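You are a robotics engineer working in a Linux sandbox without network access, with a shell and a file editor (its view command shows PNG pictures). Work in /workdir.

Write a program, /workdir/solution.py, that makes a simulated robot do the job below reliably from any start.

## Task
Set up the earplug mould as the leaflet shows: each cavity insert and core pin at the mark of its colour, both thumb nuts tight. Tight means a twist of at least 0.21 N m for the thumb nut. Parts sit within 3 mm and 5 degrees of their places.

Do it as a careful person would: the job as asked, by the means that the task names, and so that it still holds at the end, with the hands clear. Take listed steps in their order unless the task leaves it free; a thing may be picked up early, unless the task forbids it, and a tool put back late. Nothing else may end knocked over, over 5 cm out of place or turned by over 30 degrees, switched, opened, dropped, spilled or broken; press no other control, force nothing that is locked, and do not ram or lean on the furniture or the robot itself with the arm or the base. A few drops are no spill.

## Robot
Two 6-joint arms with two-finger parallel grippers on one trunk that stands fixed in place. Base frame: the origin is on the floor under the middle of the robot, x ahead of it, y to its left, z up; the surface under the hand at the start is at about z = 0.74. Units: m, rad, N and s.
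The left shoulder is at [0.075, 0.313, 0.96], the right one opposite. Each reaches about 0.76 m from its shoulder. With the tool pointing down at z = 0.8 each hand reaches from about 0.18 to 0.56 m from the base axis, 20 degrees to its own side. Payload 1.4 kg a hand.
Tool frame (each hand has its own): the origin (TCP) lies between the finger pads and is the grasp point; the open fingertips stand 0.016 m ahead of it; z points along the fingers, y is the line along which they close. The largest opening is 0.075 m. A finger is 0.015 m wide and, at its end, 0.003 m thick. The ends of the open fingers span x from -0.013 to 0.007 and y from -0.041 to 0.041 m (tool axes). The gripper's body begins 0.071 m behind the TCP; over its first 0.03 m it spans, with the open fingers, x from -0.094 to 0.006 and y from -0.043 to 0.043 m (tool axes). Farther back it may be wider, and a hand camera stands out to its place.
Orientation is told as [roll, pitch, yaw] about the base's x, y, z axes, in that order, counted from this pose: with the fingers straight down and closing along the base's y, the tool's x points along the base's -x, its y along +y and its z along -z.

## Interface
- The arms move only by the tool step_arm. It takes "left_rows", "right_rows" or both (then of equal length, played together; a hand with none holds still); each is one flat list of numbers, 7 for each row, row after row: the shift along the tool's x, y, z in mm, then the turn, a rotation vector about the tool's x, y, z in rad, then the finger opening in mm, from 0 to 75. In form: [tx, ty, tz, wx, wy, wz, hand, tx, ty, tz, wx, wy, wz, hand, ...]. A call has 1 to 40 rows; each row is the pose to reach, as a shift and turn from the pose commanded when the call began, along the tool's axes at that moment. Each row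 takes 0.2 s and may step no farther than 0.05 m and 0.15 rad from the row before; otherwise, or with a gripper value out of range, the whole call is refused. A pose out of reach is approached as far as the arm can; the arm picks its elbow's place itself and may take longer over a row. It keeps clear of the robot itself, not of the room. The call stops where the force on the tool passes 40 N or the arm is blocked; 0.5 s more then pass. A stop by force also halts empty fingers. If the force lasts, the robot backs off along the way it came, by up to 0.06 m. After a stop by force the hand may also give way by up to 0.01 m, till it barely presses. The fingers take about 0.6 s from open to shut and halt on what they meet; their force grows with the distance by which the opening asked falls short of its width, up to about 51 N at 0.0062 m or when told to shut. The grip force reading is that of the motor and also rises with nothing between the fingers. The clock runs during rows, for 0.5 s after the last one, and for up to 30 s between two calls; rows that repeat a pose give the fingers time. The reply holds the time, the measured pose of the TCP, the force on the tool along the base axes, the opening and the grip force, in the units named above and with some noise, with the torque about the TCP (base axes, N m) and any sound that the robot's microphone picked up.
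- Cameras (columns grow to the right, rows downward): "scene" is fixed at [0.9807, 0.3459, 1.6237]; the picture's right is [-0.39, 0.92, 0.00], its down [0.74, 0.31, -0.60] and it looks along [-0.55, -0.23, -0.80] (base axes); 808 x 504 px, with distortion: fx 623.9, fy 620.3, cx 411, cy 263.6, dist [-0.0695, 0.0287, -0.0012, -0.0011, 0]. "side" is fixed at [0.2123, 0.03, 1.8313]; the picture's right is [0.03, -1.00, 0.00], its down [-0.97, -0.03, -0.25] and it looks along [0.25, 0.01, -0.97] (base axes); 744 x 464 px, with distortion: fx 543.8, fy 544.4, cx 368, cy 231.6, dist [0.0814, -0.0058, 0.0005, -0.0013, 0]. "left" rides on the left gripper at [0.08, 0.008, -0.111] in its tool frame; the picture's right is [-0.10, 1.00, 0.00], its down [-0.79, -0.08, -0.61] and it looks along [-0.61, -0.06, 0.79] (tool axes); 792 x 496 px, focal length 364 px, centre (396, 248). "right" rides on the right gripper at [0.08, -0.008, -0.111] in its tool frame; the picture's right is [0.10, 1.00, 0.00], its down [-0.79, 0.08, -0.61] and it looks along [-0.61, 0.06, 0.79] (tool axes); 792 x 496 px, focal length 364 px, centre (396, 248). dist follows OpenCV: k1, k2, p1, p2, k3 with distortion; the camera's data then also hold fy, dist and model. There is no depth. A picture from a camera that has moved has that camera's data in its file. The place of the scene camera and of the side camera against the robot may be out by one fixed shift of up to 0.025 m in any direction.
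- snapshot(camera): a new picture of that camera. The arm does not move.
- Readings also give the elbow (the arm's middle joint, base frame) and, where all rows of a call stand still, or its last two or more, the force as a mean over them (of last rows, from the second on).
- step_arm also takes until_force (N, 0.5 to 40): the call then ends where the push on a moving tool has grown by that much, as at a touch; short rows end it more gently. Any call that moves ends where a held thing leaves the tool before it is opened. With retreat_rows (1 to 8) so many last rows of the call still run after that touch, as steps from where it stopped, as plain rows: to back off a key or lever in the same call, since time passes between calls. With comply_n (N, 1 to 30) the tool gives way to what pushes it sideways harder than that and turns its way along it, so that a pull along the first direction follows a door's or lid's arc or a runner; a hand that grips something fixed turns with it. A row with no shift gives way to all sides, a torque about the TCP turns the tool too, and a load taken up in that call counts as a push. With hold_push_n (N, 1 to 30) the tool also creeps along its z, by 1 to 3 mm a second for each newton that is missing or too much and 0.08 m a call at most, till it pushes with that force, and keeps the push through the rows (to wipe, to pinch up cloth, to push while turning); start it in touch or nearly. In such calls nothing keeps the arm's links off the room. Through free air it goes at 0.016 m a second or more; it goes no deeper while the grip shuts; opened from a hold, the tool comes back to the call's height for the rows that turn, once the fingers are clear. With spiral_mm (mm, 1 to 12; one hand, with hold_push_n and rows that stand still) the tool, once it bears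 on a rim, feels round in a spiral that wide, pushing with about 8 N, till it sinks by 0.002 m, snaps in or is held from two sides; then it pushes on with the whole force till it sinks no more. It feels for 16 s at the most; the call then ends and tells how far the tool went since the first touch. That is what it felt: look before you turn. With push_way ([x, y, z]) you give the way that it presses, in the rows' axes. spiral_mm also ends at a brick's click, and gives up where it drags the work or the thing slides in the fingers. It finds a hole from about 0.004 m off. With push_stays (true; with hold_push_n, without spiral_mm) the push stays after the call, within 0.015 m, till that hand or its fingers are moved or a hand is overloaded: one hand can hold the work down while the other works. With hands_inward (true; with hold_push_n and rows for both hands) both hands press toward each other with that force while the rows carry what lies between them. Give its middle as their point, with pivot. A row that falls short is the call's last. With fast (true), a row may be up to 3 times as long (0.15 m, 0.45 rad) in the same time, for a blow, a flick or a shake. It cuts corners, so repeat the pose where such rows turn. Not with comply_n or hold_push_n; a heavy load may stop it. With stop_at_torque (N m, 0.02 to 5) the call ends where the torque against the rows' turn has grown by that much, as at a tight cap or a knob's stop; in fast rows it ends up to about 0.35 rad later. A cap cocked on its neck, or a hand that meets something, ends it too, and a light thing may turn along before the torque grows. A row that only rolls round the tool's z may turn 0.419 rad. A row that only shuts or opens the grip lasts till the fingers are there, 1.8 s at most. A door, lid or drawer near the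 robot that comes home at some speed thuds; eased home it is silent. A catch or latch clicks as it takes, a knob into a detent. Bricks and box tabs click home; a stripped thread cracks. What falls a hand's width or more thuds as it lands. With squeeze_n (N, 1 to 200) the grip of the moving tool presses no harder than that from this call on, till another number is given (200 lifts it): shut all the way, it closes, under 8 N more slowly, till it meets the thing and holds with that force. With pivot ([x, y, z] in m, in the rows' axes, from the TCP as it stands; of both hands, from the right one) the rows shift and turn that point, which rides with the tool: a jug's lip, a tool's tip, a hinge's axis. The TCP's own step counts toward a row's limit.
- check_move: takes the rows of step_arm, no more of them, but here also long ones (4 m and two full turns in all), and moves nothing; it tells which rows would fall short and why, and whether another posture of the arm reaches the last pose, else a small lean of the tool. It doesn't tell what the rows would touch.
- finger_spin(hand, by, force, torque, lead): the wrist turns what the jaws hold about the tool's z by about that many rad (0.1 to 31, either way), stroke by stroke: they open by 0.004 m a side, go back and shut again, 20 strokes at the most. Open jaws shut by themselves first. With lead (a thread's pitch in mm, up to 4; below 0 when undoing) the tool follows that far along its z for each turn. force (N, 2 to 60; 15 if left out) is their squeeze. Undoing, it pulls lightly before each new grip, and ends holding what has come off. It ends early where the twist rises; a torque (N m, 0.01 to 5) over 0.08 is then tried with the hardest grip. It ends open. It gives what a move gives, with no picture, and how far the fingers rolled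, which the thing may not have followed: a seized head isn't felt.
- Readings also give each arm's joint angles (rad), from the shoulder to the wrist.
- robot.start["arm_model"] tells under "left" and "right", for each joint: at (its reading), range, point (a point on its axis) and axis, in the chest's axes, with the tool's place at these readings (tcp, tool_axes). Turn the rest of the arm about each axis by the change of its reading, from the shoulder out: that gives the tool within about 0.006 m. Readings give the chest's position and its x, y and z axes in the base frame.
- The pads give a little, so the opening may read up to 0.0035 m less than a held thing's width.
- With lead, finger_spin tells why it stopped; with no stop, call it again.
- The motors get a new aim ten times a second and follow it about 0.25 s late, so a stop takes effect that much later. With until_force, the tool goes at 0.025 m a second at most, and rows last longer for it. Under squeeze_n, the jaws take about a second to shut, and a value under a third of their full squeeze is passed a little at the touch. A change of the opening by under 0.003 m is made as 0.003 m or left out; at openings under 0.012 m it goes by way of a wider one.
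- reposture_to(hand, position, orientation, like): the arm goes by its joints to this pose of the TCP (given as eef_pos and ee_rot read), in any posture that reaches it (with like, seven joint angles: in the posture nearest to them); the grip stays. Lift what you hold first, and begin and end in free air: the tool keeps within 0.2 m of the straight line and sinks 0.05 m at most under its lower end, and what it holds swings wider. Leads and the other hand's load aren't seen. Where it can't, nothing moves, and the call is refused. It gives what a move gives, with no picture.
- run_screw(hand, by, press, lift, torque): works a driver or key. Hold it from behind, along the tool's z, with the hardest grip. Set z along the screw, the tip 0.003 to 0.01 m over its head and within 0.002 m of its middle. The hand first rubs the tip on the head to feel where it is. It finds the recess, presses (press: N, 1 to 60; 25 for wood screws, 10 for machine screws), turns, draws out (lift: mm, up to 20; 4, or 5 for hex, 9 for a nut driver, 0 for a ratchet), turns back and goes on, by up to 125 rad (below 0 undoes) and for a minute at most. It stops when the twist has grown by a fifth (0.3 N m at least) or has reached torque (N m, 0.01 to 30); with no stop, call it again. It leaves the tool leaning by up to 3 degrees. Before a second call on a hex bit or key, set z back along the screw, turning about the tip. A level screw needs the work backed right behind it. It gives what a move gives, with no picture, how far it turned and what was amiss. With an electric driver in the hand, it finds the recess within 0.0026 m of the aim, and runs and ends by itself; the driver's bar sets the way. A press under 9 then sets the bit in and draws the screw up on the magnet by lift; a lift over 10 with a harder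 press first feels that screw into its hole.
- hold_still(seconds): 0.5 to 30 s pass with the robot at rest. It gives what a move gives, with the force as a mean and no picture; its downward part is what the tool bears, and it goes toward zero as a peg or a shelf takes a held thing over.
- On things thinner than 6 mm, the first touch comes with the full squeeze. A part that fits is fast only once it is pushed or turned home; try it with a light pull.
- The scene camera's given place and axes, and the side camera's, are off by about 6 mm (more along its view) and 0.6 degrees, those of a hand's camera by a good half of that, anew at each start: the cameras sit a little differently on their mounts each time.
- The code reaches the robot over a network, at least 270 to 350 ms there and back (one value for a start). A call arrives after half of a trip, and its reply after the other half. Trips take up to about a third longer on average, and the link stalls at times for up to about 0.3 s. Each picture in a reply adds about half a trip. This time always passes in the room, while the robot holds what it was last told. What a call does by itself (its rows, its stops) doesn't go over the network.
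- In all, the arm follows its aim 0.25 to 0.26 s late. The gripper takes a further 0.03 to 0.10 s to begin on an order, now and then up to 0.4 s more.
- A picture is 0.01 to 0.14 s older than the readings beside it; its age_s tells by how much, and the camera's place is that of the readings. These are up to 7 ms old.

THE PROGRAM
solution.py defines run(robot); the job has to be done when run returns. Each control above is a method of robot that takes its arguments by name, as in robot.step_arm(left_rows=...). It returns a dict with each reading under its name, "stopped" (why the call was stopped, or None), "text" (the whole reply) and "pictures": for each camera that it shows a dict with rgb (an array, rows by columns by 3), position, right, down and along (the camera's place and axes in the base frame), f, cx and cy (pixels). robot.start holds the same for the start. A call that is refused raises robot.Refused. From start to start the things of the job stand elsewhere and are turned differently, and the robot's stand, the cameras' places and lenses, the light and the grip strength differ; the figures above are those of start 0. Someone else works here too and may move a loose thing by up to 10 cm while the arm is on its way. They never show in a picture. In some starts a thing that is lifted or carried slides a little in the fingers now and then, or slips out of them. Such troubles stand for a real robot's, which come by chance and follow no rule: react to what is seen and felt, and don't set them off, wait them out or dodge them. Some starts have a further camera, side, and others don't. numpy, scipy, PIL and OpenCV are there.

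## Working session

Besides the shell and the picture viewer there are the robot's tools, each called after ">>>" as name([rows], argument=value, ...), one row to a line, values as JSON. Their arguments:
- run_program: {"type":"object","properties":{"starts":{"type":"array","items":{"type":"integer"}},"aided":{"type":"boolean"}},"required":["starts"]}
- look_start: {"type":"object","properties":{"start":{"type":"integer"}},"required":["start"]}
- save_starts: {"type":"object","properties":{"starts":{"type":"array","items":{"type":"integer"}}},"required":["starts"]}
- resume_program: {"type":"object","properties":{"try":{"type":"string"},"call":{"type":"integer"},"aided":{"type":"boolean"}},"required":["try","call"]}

Start 0 reads:
time: 0.0
left_eef_pos: [0.2326, 0.4968, 0.9618]
left_ee_rot: [0.003, 0.014, 0.011]
left_ft_force: [1.0, 0.3, 0.9]
left_wrist_torque: [-0.02, 0.0, 0.01]
left_finger_gap: 0.075
left_grasp_force: 0.0
left_joint angles: [-0.731, 0.089, 0.0, 1.808, 1.253, 1.583, -0.721]
left_elbow: [0.0918, 0.329, 1.2231]
right_eef_pos: [0.2849, -0.4262, 0.9618]
right_ee_rot: [-0.005, 0.017, -0.014]
right_ft_force: [0.0, -0.2, 0.2]
right_wrist_torque: [-0.01, 0.06, 0.0]
right_finger_gap: 0.075
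right_grasp_force: 0.1
right_joint angles: [-0.433, 0.112, 0.0, 1.784, 1.26, 1.583, -0.417]
right_elbow: [0.1051, -0.3209, 1.222]
chest position: [0.0, 0.0002, 0.9599]
chest axes: [[1.0, 0.0, 0.0], [0.0, 1.0, 0.0], [0.0, 0.0, 1.0]]
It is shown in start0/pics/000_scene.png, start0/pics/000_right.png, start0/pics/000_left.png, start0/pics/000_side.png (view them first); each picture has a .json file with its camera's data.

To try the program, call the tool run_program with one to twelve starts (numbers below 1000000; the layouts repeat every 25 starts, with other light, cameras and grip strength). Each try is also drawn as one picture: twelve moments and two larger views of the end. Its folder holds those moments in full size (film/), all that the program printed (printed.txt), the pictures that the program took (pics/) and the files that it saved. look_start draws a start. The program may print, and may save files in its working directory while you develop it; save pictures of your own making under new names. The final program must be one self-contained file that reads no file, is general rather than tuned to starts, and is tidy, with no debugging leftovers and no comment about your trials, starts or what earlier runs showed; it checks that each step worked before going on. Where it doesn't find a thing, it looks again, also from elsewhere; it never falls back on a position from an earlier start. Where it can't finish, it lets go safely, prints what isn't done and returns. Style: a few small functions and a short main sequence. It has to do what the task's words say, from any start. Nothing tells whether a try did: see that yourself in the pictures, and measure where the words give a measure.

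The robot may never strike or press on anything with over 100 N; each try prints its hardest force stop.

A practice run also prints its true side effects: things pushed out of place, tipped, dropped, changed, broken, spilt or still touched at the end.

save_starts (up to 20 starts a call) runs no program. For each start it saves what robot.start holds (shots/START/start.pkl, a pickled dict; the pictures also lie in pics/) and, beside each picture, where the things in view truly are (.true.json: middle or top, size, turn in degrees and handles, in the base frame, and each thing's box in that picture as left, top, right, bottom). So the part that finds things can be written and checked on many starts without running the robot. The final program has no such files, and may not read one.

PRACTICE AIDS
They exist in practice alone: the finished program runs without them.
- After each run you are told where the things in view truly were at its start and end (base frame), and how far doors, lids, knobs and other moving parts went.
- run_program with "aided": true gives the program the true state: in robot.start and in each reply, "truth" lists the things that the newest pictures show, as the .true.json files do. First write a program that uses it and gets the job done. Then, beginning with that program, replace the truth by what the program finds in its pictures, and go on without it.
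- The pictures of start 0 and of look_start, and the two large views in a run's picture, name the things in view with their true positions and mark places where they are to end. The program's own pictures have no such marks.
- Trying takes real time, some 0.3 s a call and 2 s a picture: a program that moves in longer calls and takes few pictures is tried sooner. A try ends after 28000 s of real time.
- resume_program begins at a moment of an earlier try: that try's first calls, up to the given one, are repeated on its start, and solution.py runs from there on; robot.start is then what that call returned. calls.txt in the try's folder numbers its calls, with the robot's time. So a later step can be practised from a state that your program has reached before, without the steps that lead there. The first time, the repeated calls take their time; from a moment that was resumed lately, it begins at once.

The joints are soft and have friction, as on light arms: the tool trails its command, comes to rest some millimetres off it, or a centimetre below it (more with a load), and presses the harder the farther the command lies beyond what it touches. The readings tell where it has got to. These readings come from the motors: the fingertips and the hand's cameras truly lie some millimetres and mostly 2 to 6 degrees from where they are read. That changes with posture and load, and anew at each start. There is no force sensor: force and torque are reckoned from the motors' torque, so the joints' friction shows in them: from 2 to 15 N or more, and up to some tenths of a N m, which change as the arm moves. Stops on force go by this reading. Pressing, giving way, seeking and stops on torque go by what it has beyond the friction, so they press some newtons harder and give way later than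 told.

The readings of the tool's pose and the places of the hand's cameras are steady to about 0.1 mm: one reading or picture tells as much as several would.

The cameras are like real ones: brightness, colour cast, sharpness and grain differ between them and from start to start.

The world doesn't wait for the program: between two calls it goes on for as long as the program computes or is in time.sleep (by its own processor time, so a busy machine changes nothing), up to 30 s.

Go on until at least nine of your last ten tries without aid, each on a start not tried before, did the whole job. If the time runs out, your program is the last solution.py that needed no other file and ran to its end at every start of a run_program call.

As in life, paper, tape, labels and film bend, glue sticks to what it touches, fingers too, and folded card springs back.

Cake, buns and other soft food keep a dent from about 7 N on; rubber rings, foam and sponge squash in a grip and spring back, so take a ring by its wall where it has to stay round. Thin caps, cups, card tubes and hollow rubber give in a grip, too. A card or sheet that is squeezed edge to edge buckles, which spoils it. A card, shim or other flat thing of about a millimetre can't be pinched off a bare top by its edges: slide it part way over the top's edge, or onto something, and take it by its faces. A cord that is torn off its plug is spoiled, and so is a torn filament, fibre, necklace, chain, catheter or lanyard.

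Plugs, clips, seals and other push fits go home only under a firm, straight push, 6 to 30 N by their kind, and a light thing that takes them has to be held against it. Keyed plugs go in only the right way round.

```bash
cd /workdir; ls -laR . | head -50; nproc; free -g; python3 -V; pip list 2>/dev/null | head -80
```

```text
.:
total 16
drwxr-xr-x  4 agent agent 4096 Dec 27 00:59 .
drwxr-xr-x 22 root  root  4096 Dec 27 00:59 ..
drwxr-xr-x  2 agent agent 4096 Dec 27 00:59 pics
drwxr-xr-x  3 agent agent 4096 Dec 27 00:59 start0

./pics:
total 8
drwxr-xr-x 2 agent agent 4096 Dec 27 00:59 .
drwxr-xr-x 4 agent agent 4096 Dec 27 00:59 ..

./start0:
total 12
drwxr-xr-x 3 agent agent 4096 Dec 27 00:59 .
drwxr-xr-x 4 agent agent 4096 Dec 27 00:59 ..
drwxr-xr-x 2 agent agent 4096 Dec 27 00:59 pics

./start0/pics:
total 1844
drwxr-xr-x 2 agent agent   4096 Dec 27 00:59 .
drwxr-xr-x 3 agent agent   4096 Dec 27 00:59 ..
-rw-r--r-- 1 agent agent    199 Jan  1  1970 000_left.json
-rw-r--r-- 1 agent agent 377823 Jan  1  1970 000_left.png
-rw-r--r-- 1 agent agent    199 Jan  1  1970 000_right.json
-rw-r--r-- 1 agent agent 472679 Jan  1  1970 000_right.png
-rw-r--r-- 1 agent agent    277 Jan  1  1970 000_scene.json
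-rw-r--r-- 1 agent agent 573267 Jan  1  1970 000_scene.png
-rw-r--r-- 1 agent agent    275 Jan  1  1970 000_side.json
-rw-r--r-- 1 agent agent 430263 Jan  1  1970 000_side.png
2
               total        used        free      shared  buff/cache   available
Mem:               3           0           3           0           0           3
Swap:              0           0           0
Python 3.13.15
```

View /workdir/start0/pics/000_scene.png

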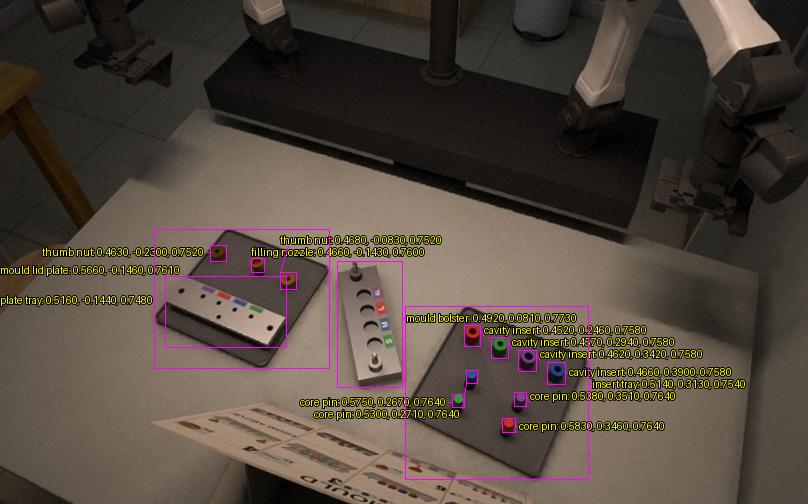

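View /workdir/start0/pics/000_side.png

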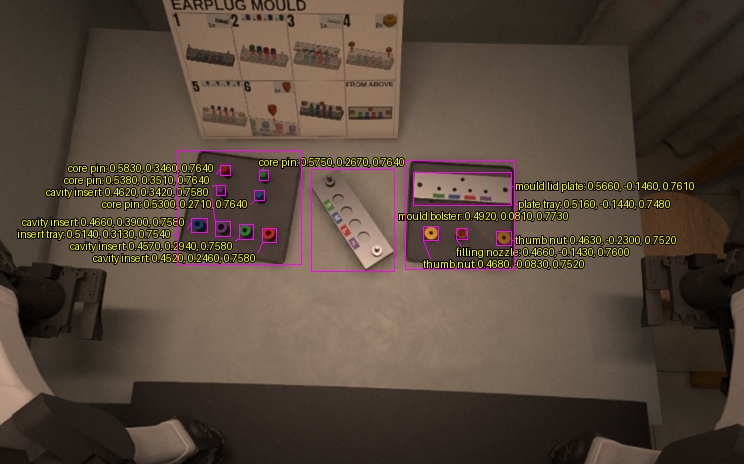

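View /workdir/start0/pics/000_left.png

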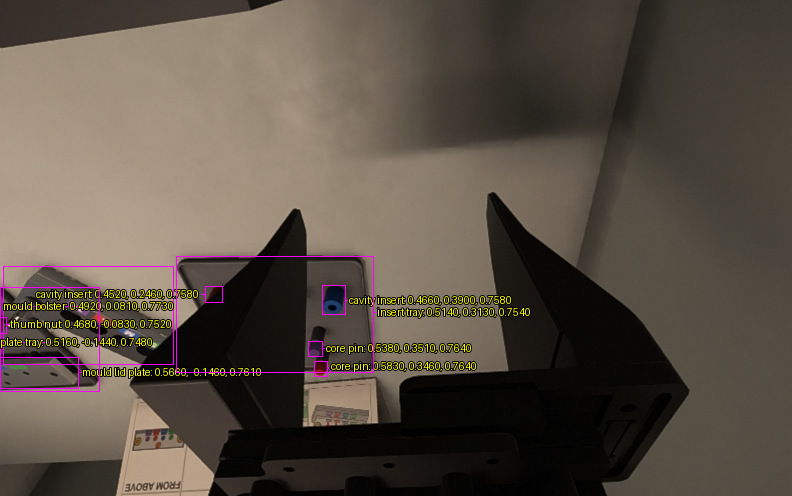

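View /workdir/start0/pics/000_right.png

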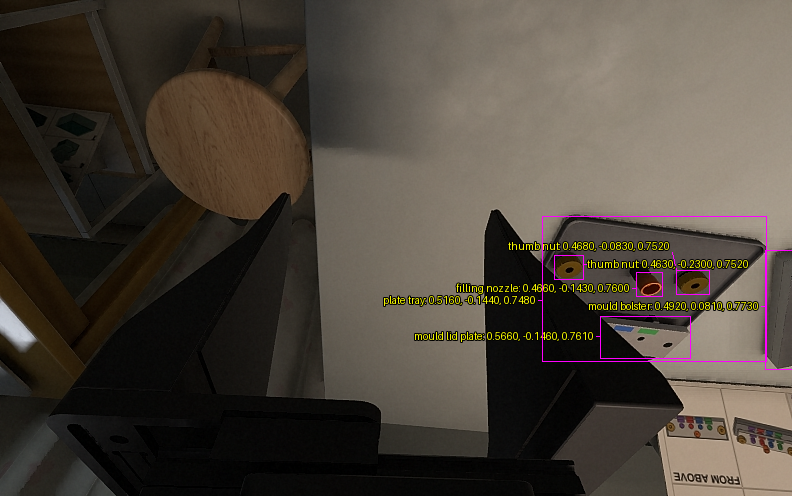

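>>> save_starts(starts=[0,1,2,3,4,5,6,7,8,9,10,11,12])

```text
shots/0: start.pkl, pics/000_scene.true.json, pics/000_right.true.json, pics/000_left.true.json, pics/000_side.true.json
shots/1: start.pkl, pics/000_scene.true.json, pics/000_right.true.json, pics/000_left.true.json, pics/000_side.true.json
shots/2: start.pkl, pics/000_scene.true.json, pics/000_right.true.json, pics/000_left.true.json, pics/000_side.true.json
shots/3: start.pkl, pics/000_scene.true.json, pics/000_right.true.json, pics/000_left.true.json, pics/000_side.true.json
shots/4: start.pkl, pics/000_scene.true.json, pics/000_right.true.json, pics/000_left.true.json, pics/000_side.true.json
shots/5: start.pkl, pics/000_scene.true.json, pics/000_right.true.json, pics/000_left.true.json, pics/000_side.true.json
shots/6: start.pkl, pics/000_scene.true.json, pics/000_right.true.json, pics/000_left.true.json, pics/000_side.true.json
shots/7: start.pkl, pics/000_scene.true.json, pics/000_right.true.json, pics/000_left.true.json, pics/000_side.true.json
shots/8: start.pkl, pics/000_scene.true.json, pics/000_right.true.json, pics/000_left.true.json, pics/000_side.true.json
shots/9: start.pkl, pics/000_scene.true.json, pics/000_right.true.json, pics/000_left.true.json, pics/000_side.true.json
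shots/10: start.pkl, pics/000_scene.true.json, pics/000_right.true.json, pics/000_left.true.json, pics/000_side.true.json
shots/11: start.pkl, pics/000_scene.true.json, pics/000_right.true.json, pics/000_left.true.json, pics/000_side.true.json
shots/12: start.pkl, pics/000_scene.true.json, pics/000_right.true.json, pics/000_left.true.json, pics/000_side.true.json
```

```bash
cd /workdir; cat start0/pics/*.json; echo; python3 -c "
import numpy, scipy, PIL, cv2
print(numpy.__version__, scipy.__version__, PIL.__version__, cv2.__version__)
try:
    import matplotlib; print(matplotlib.__version__)
except Exception as e: print(e)
"; df -h .
```

```text
{"position": [0.1528, 0.5019, 1.0727], "right": [0.0849, 0.9964, 0.0025], "down": [0.7976, -0.0695, 0.5992], "along": [0.5971, -0.0489, -0.8006], "f": 364.2, "cx": 396.0, "cy": 248.0, "age_s": 0.025}{"position": [0.2067, -0.431, 1.0739], "right": [-0.0846, 0.9964, -0.0034], "down": [0.7997, 0.0699, 0.5963], "along": [0.5944, 0.0476, -0.8028], "f": 364.2, "cx": 396.0, "cy": 248.0, "age_s": 0.032}{"position": [0.9807, 0.3459, 1.6237], "right": [-0.3873, 0.9219, 0.0], "down": [0.7395, 0.3107, -0.5972], "along": [-0.5506, -0.2313, -0.8021], "f": 623.9, "cx": 411.0, "cy": 263.6, "fy": 620.3, "dist": [-0.0695, 0.0287, -0.0012, -0.0011, 0], "model": "radial", "age_s": 0.05}{"position": [0.2123, 0.03, 1.8313], "right": [0.0316, -0.9995, 0.0], "down": [-0.9674, -0.0306, -0.2513], "along": [0.2511, 0.0079, -0.9679], "f": 543.8, "cx": 368.0, "cy": 231.6, "fy": 544.4, "dist": [0.0814, -0.0058, 0.0005, -0.0013, 0], "model": "radial", "age_s": 0.033}
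2.3.5 1.16.1 12.3.0 4.12.0
No module named 'matplotlib'
Filesystem      Size  Used Avail Use% Mounted on
/dev/vda        252G  1.4G   80G   2% /
```

```bash
cd /workdir; ls shots/0 shots/0/pics; cat shots/0/pics/000_side.true.json; echo; python3 -c "
import pickle
s=pickle.load(open('shots/0/start.pkl','rb'))
for k,v in s.items():
    if k!='pictures': print(k,':',v)
print({k:{a:(b if a!='rgb' else b.shape) for a,b in v.items()} for k,v in s['pictures'].items()})
"
```

```text
shots/0:
pics
start.pkl

shots/0/pics:
000_left.json
000_left.png
000_left.true.json
000_right.json
000_right.png
000_right.true.json
000_scene.json
000_scene.png
000_scene.true.json
000_side.json
000_side.png
000_side.true.json
{"time_s": 0.0, "things": [{"name": "mould bolster", "centre": [0.492, 0.081, 0.773], "size": [0.21, 0.068, 0.066], "yaw": -145.0, "tilt": 0, "foot_top_z": [0.74, 0.806], "box": [311, 169, 394, 271]}, {"name": "cavity insert", "centre": [0.457, 0.294, 0.758], "size": [0.024, 0.024, 0.028], "yaw": -96.0, "tilt": 0, "foot_top_z": [0.744, 0.772], "box": [239, 224, 253, 239]}, {"name": "core pin", "centre": [0.575, 0.267, 0.764], "size": [0.016, 0.016, 0.036], "yaw": -96.0, "tilt": 0, "foot_top_z": [0.746, 0.782], "box": [259, 170, 268, 180]}, {"name": "cavity insert", "centre": [0.466, 0.39, 0.758], "size": [0.024, 0.024, 0.028], "yaw": -96.0, "tilt": 0, "foot_top_z": [0.744, 0.772], "box": [191, 218, 207, 232]}, {"name": "core pin", "centre": [0.53, 0.271, 0.764], "size": [0.016, 0.016, 0.036], "yaw": -96.0, "tilt": 0, "foot_top_z": [0.746, 0.782], "box": [254, 190, 264, 200]}, {"name": "cavity insert", "centre": [0.452, 0.246, 0.758], "size": [0.024, 0.024, 0.028], "yaw": -96.0, "tilt": 0, "foot_top_z": [0.744, 0.772], "box": [262, 228, 276, 242]}, {"name": "core pin", "centre":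 [0.583, 0.346, 0.764], "size": [0.016, 0.016, 0.036], "yaw": -96.0, "tilt": 0, "foot_top_z": [0.746, 0.782], "box": [220, 165, 230, 175]}, {"name": "cavity insert", "centre": [0.462, 0.342, 0.758], "size": [0.024, 0.024, 0.028], "yaw": -96.0, "tilt": 0, "foot_top_z": [0.744, 0.772], "box": [215, 221, 230, 236]}, {"name": "core pin", "centre": [0.538, 0.351, 0.764], "size": [0.016, 0.016, 0.036], "yaw": -96.0, "tilt": 0, "foot_top_z": [0.746, 0.782], "box": [216, 185, 225, 195]}, {"name": "mould lid plate", "centre": [0.566, -0.146, 0.761], "size": [0.2, 0.056, 0.01], "yaw": -92.0, "tilt": 0, "foot_top_z": [0.756, 0.766], "box": [413, 172, 511, 205]}, {"name": "filling nozzle", "centre": [0.466, -0.143, 0.76], "size": [0.02, 0.02, 0.029], "yaw": -92.0, "tilt": 0, "foot_top_z": [0.746, 0.775], "box": [456, 228, 467, 239]}, {"name": "thumb nut", "centre": [0.468, -0.083, 0.752], "size": [0.028, 0.028, 0.016], "yaw": -92.0, "tilt": 0, "foot_top_z": [0.744, 0.76], "box": [423, 226, 438, 240]}, {"name": "thumb nut", "centre": [0.463, -0.23, 0.752], "size": [0.028, 0.028, 0.016], "yaw": -58.0, "tilt": 0, "foot_top_z": [0.744, 0.76], "box": [496, 231, 511, 245]}, {"name": "insert tray", "centre": [0.514, 0.313, 0.754], "size": [0.22, 0.22, 0.028], "yaw": -96.0, "tilt": 0, "foot_top_z": [0.74, 0.768], "box": [177, 150, 301, 264]}, {"name": "plate tray", "centre": [0.516, -0.144, 0.748], "size": [0.22, 0.22, 0.016], "yaw": -92.0, "tilt": 0, "foot_top_z": [0.74, 0.756], "box": [405, 160, 514, 269]}]}
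stopped : None
text : time: 0.0
left_eef_pos: [0.2326, 0.4968, 0.9618]
left_ee_rot: [0.003, 0.014, 0.011]
left_ft_force: [1.0, 0.3, 0.9]
left_wrist_torque: [-0.02, 0.0, 0.01]
left_finger_gap: 0.075
left_grasp_force: 0.0
left_joint angles: [-0.731, 0.089, 0.0, 1.808, 1.253, 1.583, -0.721]
left_elbow: [0.0918, 0.329, 1.2231]
right_eef_pos: [0.2849, -0.4262, 0.9618]
right_ee_rot: [-0.005, 0.017, -0.014]
right_ft_force: [0.0, -0.2, 0.2]
right_wrist_torque: [-0.01, 0.06, 0.0]
right_finger_gap: 0.075
right_grasp_force: 0.1
right_joint angles: [-0.433, 0.112, 0.0, 1.784, 1.26, 1.583, -0.417]
right_elbow: [0.1051, -0.3209, 1.222]
chest position: [0.0, 0.0002, 0.9599]
chest axes: [[1.0, 0.0, 0.0], [0.0, 1.0, 0.0], [0.0, 0.0, 1.0]]
time : 0.0
left_eef_pos : [0.2326, 0.4968, 0.9618]
left_ee_rot : [0.003, 0.014, 0.011]
left_ft_force : [1.0, 0.3, 0.9]
left_wrist_torque : [-0.02, 0.0, 0.01]
left_finger_gap : 0.075
left_grasp_force : 0.0
left_joint angles : [-0.731, 0.089, 0.0, 1.808, 1.253, 1.583, -0.721]
left_elbow : [0.0918, 0.329, 1.2231]
right_eef_pos : [0.2849, -0.4262, 0.9618]
right_ee_rot : [-0.005, 0.017, -0.014]
right_ft_force : [0.0, -0.2, 0.2]
right_wrist_torque : [-0.01, 0.06, 0.0]
right_finger_gap : 0.075
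right_grasp_force : 0.1
right_joint angles : [-0.433, 0.112, 0.0, 1.784, 1.26, 1.583, -0.417]
right_elbow : [0.1051, -0.3209, 1.222]
chest position : [0.0, 0.0002, 0.9599]
chest axes : [[1.0, 0.0, 0.0], [0.0, 1.0, 0.0], [0.0, 0.0, 1.0]]
arm_model : {'left': {'at': [-0.73129, 0.08919, 0.0, 1.80781, 1.25297, 1.58319, -0.72012], 'range': [[-2.58309, 3.01942], [-1.53589, 2.05949], [0.0, 0.0], [0.03491, 3.05433], [-1.53589, 1.53589], [0.03491, 3.10669], [-2.05949, 2.05949]], 'point': [[0.06, 0.3, -0.0409], [0.0749, 0.3133, 0.0], [0.0749, 0.3133, 0.0], [0.0924, 0.329, 0.263], [0.2794, 0.4969, 0.2413], [0.3084, 0.5229, 0.167], [0.2785, 0.4966, 0.132]], 'axis': [[0.0, 0.0, -1.0], [-0.6679, 0.7443, 0.0], [0.0, 0.0, 0.0], [-0.6679, 0.7443, 0.0], [-0.6679, 0.7443, 0.0], [0.7443, 0.6678, -0.0083], [0.0145, -0.0037, 0.9999]], 'slides': [False, False, False, False, False, False, False], 'tcp': [0.2326, 0.4966, 0.0017], 'tool_axes': [[-0.9998, -0.0112, 0.0144], [-0.0112, 0.9999, 0.0039], [-0.0145, 0.0037, -0.9999]]}, 'right': {'at': [-0.43267, 0.11153, 0.0, 1.78373, 1.26013, 1.58336, -0.41783], 'range': [[-2.58309, 3.01942], [-1.53589, 2.05949], [0.0, 0.0], [0.03491, 3.05433], [-1.53589, 1.53589], [0.03491, 3.10669], [-2.05949, 2.05949]], 'point': [[0.06, -0.3, -0.0409], [0.0782, -0.3084, 0.0], [0.0782, -0.3084, 0.0], [0.1048, -0.3207, 0.2624], [0.333, -0.4261, 0.2412], [0.3679, -0.4422, 0.1666], [0.3315, -0.4258, 0.1319]], 'axis': [[0.0, 0.0, 1.0], [0.4192, 0.9079, 0.0], [0.0, 0.0, 0.0], [0.4192, 0.9079, 0.0], [0.4192, 0.9079, 0.0], [-0.9078, 0.4192, 0.0137], [-0.0178, -0.0057, -0.9998]], 'slides': [False, False, False, False, False, False, False], 'tcp': [0.2851, -0.426, 0.0017], 'tool_axes': [[-0.9997, 0.0147, 0.0177], [0.0146, 0.9999, -0.006], [-0.0178, -0.0057, -0.9998]]}}
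{'scene': {'position': array([0.9807, 0.3459, 1.6237]), 'right': array([-0.3873,  0.9219,  0.    ]), 'down': array([ 0.7395,  0.3107, -0.5972]), 'along': array([-0.5506, -0.2313, -0.8021]), 'f': 623.9, 'cx': 411.0, 'cy': 263.6, 'fy': 620.3, 'dist': array([-0.0695,  0.0287, -0.0012, -0.0011,  0.    ]), 'model': 'radial', 'age_s': 0.05, 'rgb': (504, 808, 3)}, 'right': {'position': array([ 0.2067, -0.431 ,  1.0739]), 'right': array([-0.0846,  0.9964, -0.0034]), 'down': array([0.7997, 0.0699, 0.5963]), 'along': array([ 0.5944,  0.0476, -0.8028]), 'f': 364.2, 'cx': 396.0, 'cy': 248.0, 'age_s': 0.032, 'rgb': (496, 792, 3)}, 'left': {'position': array([0.1528, 0.5019, 1.0727]), 'right': array([0.0849, 0.9964, 0.0025]), 'down': array([ 0.7976, -0.0695,  0.5992]), 'along': array([ 0.5971, -0.0489, -0.8006]), 'f': 364.2, 'cx': 396.0, 'cy': 248.0, 'age_s': 0.025, 'rgb': (496, 792, 3)}, 'side': {'position': array([0.2123, 0.03  , 1.8313]), 'right': array([ 0.0316, -0.9995,  0.    ]), 'down': array([-0.9674, -0.0306, -0.2513]), 'along': array([ 0.2511,  0.0079, -0.9679]), 'f': 543.8, 'cx': 368.0, 'cy': 231.6, 'fy': 544.4, 'dist': array([ 0.0814, -0.0058,  0.0005, -0.0013,  0.    ]), 'model': 'radial', 'age_s': 0.033, 'rgb': (464, 744, 3)}}
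```

>>> save_starts(starts=[13,14,15,16,17,18,19,20,21,22,23,24])

```text
shots/13: start.pkl, pics/000_scene.true.json, pics/000_right.true.json, pics/000_left.true.json, pics/000_side.true.json
shots/14: start.pkl, pics/000_scene.true.json, pics/000_right.true.json, pics/000_left.true.json, pics/000_side.true.json
shots/15: start.pkl, pics/000_scene.true.json, pics/000_right.true.json, pics/000_left.true.json, pics/000_side.true.json
shots/16: start.pkl, pics/000_scene.true.json, pics/000_right.true.json, pics/000_left.true.json, pics/000_side.true.json
shots/17: start.pkl, pics/000_scene.true.json, pics/000_right.true.json, pics/000_left.true.json, pics/000_side.true.json
shots/18: start.pkl, pics/000_scene.true.json, pics/000_right.true.json, pics/000_left.true.json, pics/000_side.true.json
shots/19: start.pkl, pics/000_scene.true.json, pics/000_right.true.json, pics/000_left.true.json, pics/000_side.true.json
shots/20: start.pkl, pics/000_scene.true.json, pics/000_right.true.json, pics/000_left.true.json, pics/000_side.true.json
shots/21: start.pkl, pics/000_scene.true.json, pics/000_right.true.json, pics/000_left.true.json, pics/000_side.true.json
shots/22: start.pkl, pics/000_scene.true.json, pics/000_right.true.json, pics/000_left.true.json, pics/000_side.true.json
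shots/23: start.pkl, pics/000_scene.true.json, pics/000_right.true.json, pics/000_left.true.json, pics/000_side.true.json
shots/24: start.pkl, pics/000_scene.true.json, pics/000_right.true.json, pics/000_left.true.json, pics/000_side.true.json
```

```bash
cd /workdir; mkdir -p dev view; cat > dev/mont.py <<'E'
import pickle, numpy as np, cv2, json
ims=[]
for s in range(25):
    st=pickle.load(open(f'shots/{s}/start.pkl','rb'))
    im=st['pictures']['scene']['rgb']
    print(s,{k:v['rgb'].shape[:2] for k,v in st['pictures'].items()}, st['pictures']['scene']['position'], st['pictures']['scene']['f'], st['pictures']['left']['f'],st['chest position'])
    im=cv2.resize(im,(600,375),interpolation=cv2.INTER_AREA).copy()
    cv2.putText(im,str(s),(5,25),0,0.8,(255,255,0),2)
    ims.append(im)
ims+= [ims[0]*0]*2
for k in range(3):
    a=ims[9*k:9*k+9]
    cv2.imwrite(f'view/m{k}.png',np.vstack([np.hstack(a[i*3:i*3+3]) for i in range(3)])[:,:,::-1])
E
python3 dev/mont.py
python3 - <<'E'
import json,glob
for s in range(25):
    t=json.load(open(f'/workdir/shots/{s}/pics/000_scene.true.json'))['things']
    print(s,[(x['name'][-7:],x['centre'],x['yaw']) for x in t if x['name'] in('mould bolster','insert tray','plate tray','mould lid plate')], len(t))
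E
```

```text
0 {'scene': (504, 808), 'right': (496, 792), 'left': (496, 792), 'side': (464, 744)} [0.9807 0.3459 1.6237] 623.9 364.2 [0.0, 0.0002, 0.9599]
1 {'scene': (504, 808), 'right': (496, 792), 'left': (496, 792), 'side': (464, 744)} [ 0.3056 -0.516   1.5728] 483.4 364.2 [0.0002, -0.0001, 0.9599]
2 {'scene': (504, 808), 'right': (496, 792), 'left': (496, 792), 'side': (464, 744)} [0.937  0.4121 1.5731] 656.4 364.2 [0.0001, 0.0, 0.96]
3 {'scene': (504, 808), 'right': (496, 792), 'left': (496, 792), 'side': (464, 744)} [ 0.9622 -0.3207  1.5353] 587.5 364.2 [-0.0, 0.0001, 0.96]
4 {'scene': (504, 808), 'right': (496, 792), 'left': (496, 792), 'side': (464, 744)} [ 0.9478 -0.3537  1.5433] 571.0 364.2 [0.0002, 0.0001, 0.9598]
5 {'scene': (504, 808), 'right': (496, 792), 'left': (496, 792), 'side': (464, 744)} [ 0.9405 -0.0973  1.6265] 644.7 364.2 [-0.0001, 0.0002, 0.96]
6 {'scene': (504, 808), 'right': (496, 792), 'left': (496, 792), 'side': (464, 744)} [0.9611 0.4038 1.5362] 656.4 364.2 [-0.0001, 0.0, 0.96]
7 {'scene': (504, 808), 'right': (496, 792), 'left': (496, 792), 'side': (464, 744)} [ 0.7703 -0.6541  1.445 ] 545.7 364.2 [0.0, -0.0, 0.9601]
8 {'scene': (504, 808), 'right': (496, 792), 'left': (496, 792), 'side': (464, 744)} [ 0.9437 -0.6049  1.4765] 590.4 364.2 [0.0001, 0.0, 0.9599]
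9 {'scene': (504, 808), 'right': (496, 792), 'left': (496, 792), 'side': (464, 744)} [ 0.3549 -0.6487  1.4388] 491.9 364.2 [-0.0, 0.0002, 0.9599]
10 {'scene': (504, 808), 'right': (496, 792), 'left': (496, 792), 'side': (464, 744)} [ 0.4264 -0.6069  1.6054] 548.9 364.2 [-0.0001, -0.0002, 0.9599]
11 {'scene': (504, 808), 'right': (496, 792), 'left': (496, 792), 'side': (464, 744)} [0.8933 0.4451 1.6043] 656.4 364.2 [0.0, 0.0001, 0.9598]
12 {'scene': (504, 808), 'right': (496, 792), 'left': (496, 792), 'side': (464, 744)} [0.8992 0.3405 1.6179] 656.4 364.2 [-0.0001, 0.0, 0.9601]
13 {'scene': (504, 808), 'right': (496, 792), 'left': (496, 792), 'side': (464, 744)} [ 0.7886 -0.489   1.6111] 533.1 364.2 [0.0, 0.0, 0.9601]
14 {'scene': (504, 808), 'right': (496, 792), 'left': (496, 792), 'side': (464, 744)} [ 0.0808 -0.2748  1.6276] 504.7 364.2 [-0.0001, -0.0002, 0.96]
15 {'scene': (504, 808), 'right': (496, 792), 'left': (496, 792), 'side': (464, 744)} [ 0.8478 -0.5139  1.4113] 529.6 364.2 [0.0002, -0.0001, 0.9598]
16 {'scene': (504, 808), 'right': (496, 792), 'left': (496, 792), 'side': (464, 744)} [ 0.9127 -0.499   1.5286] 601.8 364.2 [-0.0, 0.0, 0.9598]
17 {'scene': (504, 808), 'right': (496, 792), 'left': (496, 792), 'side': (464, 744)} [ 0.5548 -0.6622  1.8891] 656.4 364.2 [-0.0, -0.0, 0.96]
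18 {'scene': (504, 808), 'right': (496, 792), 'left': (496, 792), 'side': (464, 744)} [0.9011 0.3868 1.5967] 653.0 364.2 [0.0001, -0.0001, 0.96]
19 {'scene': (504, 808), 'right': (496, 792), 'left': (496, 792), 'side': (464, 744)} [ 0.0709 -0.4383  1.6353] 640.9 364.2 [0.0001, -0.0001, 0.9599]
20 {'scene': (504, 808), 'right': (496, 792), 'left': (496, 792), 'side': (464, 744)} [ 0.3299 -0.6036  1.4766] 497.1 364.2 [0.0001, -0.0002, 0.96]
21 {'scene': (504, 808), 'right': (496, 792), 'left': (496, 792), 'side': (464, 744)} [0.9757 0.2574 1.6013] 602.5 364.2 [-0.0, 0.0, 0.9601]
22 {'scene': (504, 808), 'right': (496, 792), 'left': (496, 792), 'side': (464, 744)} [0.908  0.1423 1.5887] 656.4 364.2 [0.0, -0.0001, 0.9599]
23 {'scene': (504, 808), 'right': (496, 792), 'left': (496, 792), 'side': (464, 744)} [ 1.0567 -0.6977  1.6403] 656.4 364.2 [0.0002, -0.0001, 0.96]
24 {'scene': (504, 808), 'right': (496, 792), 'left': (496, 792), 'side': (464, 744)} [ 0.4166 -0.5964  1.6069] 511.6 364.2 [0.0, -0.0, 0.96]
0 [('bolster', [0.492, 0.081, 0.773], -145.0), ('d plate', [0.566, -0.146, 0.761], -92.0), ('rt tray', [0.514, 0.313, 0.754], -96.0), ('te tray', [0.516, -0.144, 0.748], -92.0)] 15
1 [('bolster', [0.47, -0.013, 0.773], 40.0), ('d plate', [0.569, -0.244, 0.761], -91.0), ('te tray', [0.519, -0.243, 0.748], -91.0), ('rt tray', [0.513, 0.24, 0.754], -86.0)] 15
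2 [('bolster', [0.542, -0.019, 0.773], -12.0), ('d plate', [0.568, -0.242, 0.761], -91.0), ('te tray', [0.518, -0.24, 0.748], -91.0), ('rt tray', [0.504, 0.229, 0.754], -92.0)] 15
3 [('bolster', [0.462, -0.029, 0.773], -126.0), ('d plate', [0.57, -0.265, 0.761], -90.0), ('te tray', [0.52, -0.265, 0.748], -90.0), ('rt tray', [0.516, 0.235, 0.754], -95.0)] 15
4 [('bolster', [0.548, 0.047, 0.773], -97.0), ('d plate', [0.57, -0.215, 0.761], -90.0), ('te tray', [0.52, -0.215, 0.748], -90.0), ('rt tray', [0.52, 0.285, 0.754], -90.0)] 15
5 [('bolster', [0.499, -0.023, 0.773], 4.0), ('d plate', [0.556, -0.252, 0.761], -80.0), ('te tray', [0.507, -0.26, 0.748], -80.0), ('rt tray', [0.518, 0.208, 0.754], -89.0)] 15
6 [('bolster', [0.49, -0.007, 0.773], 172.0), ('d plate', [0.561, -0.252, 0.761], -85.0), ('te tray', [0.511, -0.256, 0.748], -85.0), ('rt tray', [0.503, 0.224, 0.754], -79.0)] 16
7 [('bolster', [0.462, -0.018, 0.773], -76.0), ('d plate', [0.554, -0.256, 0.761], -90.0), ('te tray', [0.504, -0.255, 0.748], -90.0), ('rt tray', [0.521, 0.223, 0.754], -88.0)] 15
8 [('bolster', [0.505, -0.093, 0.773], -16.0), ('d plate', [0.533, -0.355, 0.761], -91.0), ('te tray', [0.483, -0.354, 0.748], -91.0), ('rt tray', [0.509, 0.12, 0.754], -83.0)] 15
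9 [('bolster', [0.488, 0.033, 0.773], 48.0), ('d plate', [0.558, -0.229, 0.761], -98.0), ('te tray', [0.509, -0.221, 0.748], -99.0), ('rt tray', [0.505, 0.265, 0.754], -92.0)] 15
10 [('bolster', [0.504, 0.021, 0.773], 151.0), ('d plate', [0.564, -0.215, 0.761], -95.0), ('rt tray', [0.516, 0.255, 0.754], -93.0), ('te tray', [0.514, -0.211, 0.748], -95.0)] 15
11 [('bolster', [0.56, 0.091, 0.773], -174.0), ('d plate', [0.55, -0.217, 0.761], -94.0), ('te tray', [0.5, -0.213, 0.748], -94.0), ('rt tray', [0.508, 0.291, 0.754], -91.0)] 15
12 [('bolster', [0.535, -0.005, 0.773], 25.0), ('d plate', [0.563, -0.214, 0.761], -87.0), ('te tray', [0.513, -0.217, 0.748], -87.0), ('rt tray', [0.514, 0.257, 0.754], -94.0)] 15
13 [('bolster', [0.53, -0.05, 0.773], 165.0), ('d plate', [0.563, -0.311, 0.761], -86.0), ('te tray', [0.513, -0.314, 0.748], -86.0), ('rt tray', [0.512, 0.161, 0.754], -96.0)] 16
14 [('bolster', [0.556, 0.039, 0.773], 168.0), ('d plate', [0.567, -0.151, 0.761], -89.0), ('te tray', [0.517, -0.152, 0.748], -89.0), ('rt tray', [0.504, 0.312, 0.754], -90.0)] 15
15 [('bolster', [0.545, 0.064, 0.773], 32.0), ('d plate', [0.57, -0.215, 0.761], -90.0), ('te tray', [0.52, -0.215, 0.748], -90.0), ('rt tray', [0.5, 0.276, 0.754], -89.0)] 15
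16 [('bolster', [0.547, 0.083, 0.773], -60.0), ('d plate', [0.57, -0.165, 0.761], -90.0), ('rt tray', [0.505, 0.333, 0.754], -93.0), ('te tray', [0.52, -0.165, 0.748], -90.0)] 15
17 [('bolster', [0.526, 0.044, 0.773], 144.0), ('d plate', [0.52, -0.185, 0.761], -86.0), ('te tray', [0.47, -0.188, 0.748], -87.0), ('rt tray', [0.52, 0.285, 0.754], -90.0)] 15
18 [('bolster', [0.506, 0.028, 0.773], -179.0), ('d plate', [0.532, -0.19, 0.761], -90.0), ('te tray', [0.482, -0.19, 0.748], -90.0), ('rt tray', [0.514, 0.271, 0.754], -94.0)] 15
19 [('bolster', [0.549, 0.036, 0.773], 3.0), ('d plate', [0.57, -0.165, 0.761], -90.0), ('rt tray', [0.516, 0.344, 0.754], -96.0), ('te tray', [0.52, -0.165, 0.748], -90.0)] 15
20 [('bolster', [0.473, -0.006, 0.773], -175.0), ('d plate', [0.541, -0.244, 0.761], -91.0), ('te tray', [0.491, -0.243, 0.748], -91.0), ('rt tray', [0.518, 0.227, 0.754], -88.0)] 15
21 [('bolster', [0.498, 0.105, 0.773], 37.0), ('d plate', [0.561, -0.159, 0.761], -85.0), ('te tray', [0.511, -0.163, 0.748], -85.0), ('rt tray', [0.504, 0.332, 0.754], -90.0)] 15
22 [('bolster', [0.534, 0.092, 0.773], 98.0), ('d plate', [0.551, -0.155, 0.761], -85.0), ('rt tray', [0.52, 0.335, 0.754], -90.0), ('te tray', [0.501, -0.159, 0.748], -85.0)] 16
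23 [('bolster', [0.54, 0.124, 0.773], 7.0), ('d plate', [0.617, -0.159, 0.761], -87.0), ('te tray', [0.567, -0.162, 0.748], -87.0), ('rt tray', [0.557, 0.307, 0.754], -88.0)] 15
24 [('bolster', [0.491, 0.079, 0.773], -150.0), ('d plate', [0.564, -0.14, 0.761], -81.0), ('rt tray', [0.516, 0.32, 0.754], -91.0)] 14
```

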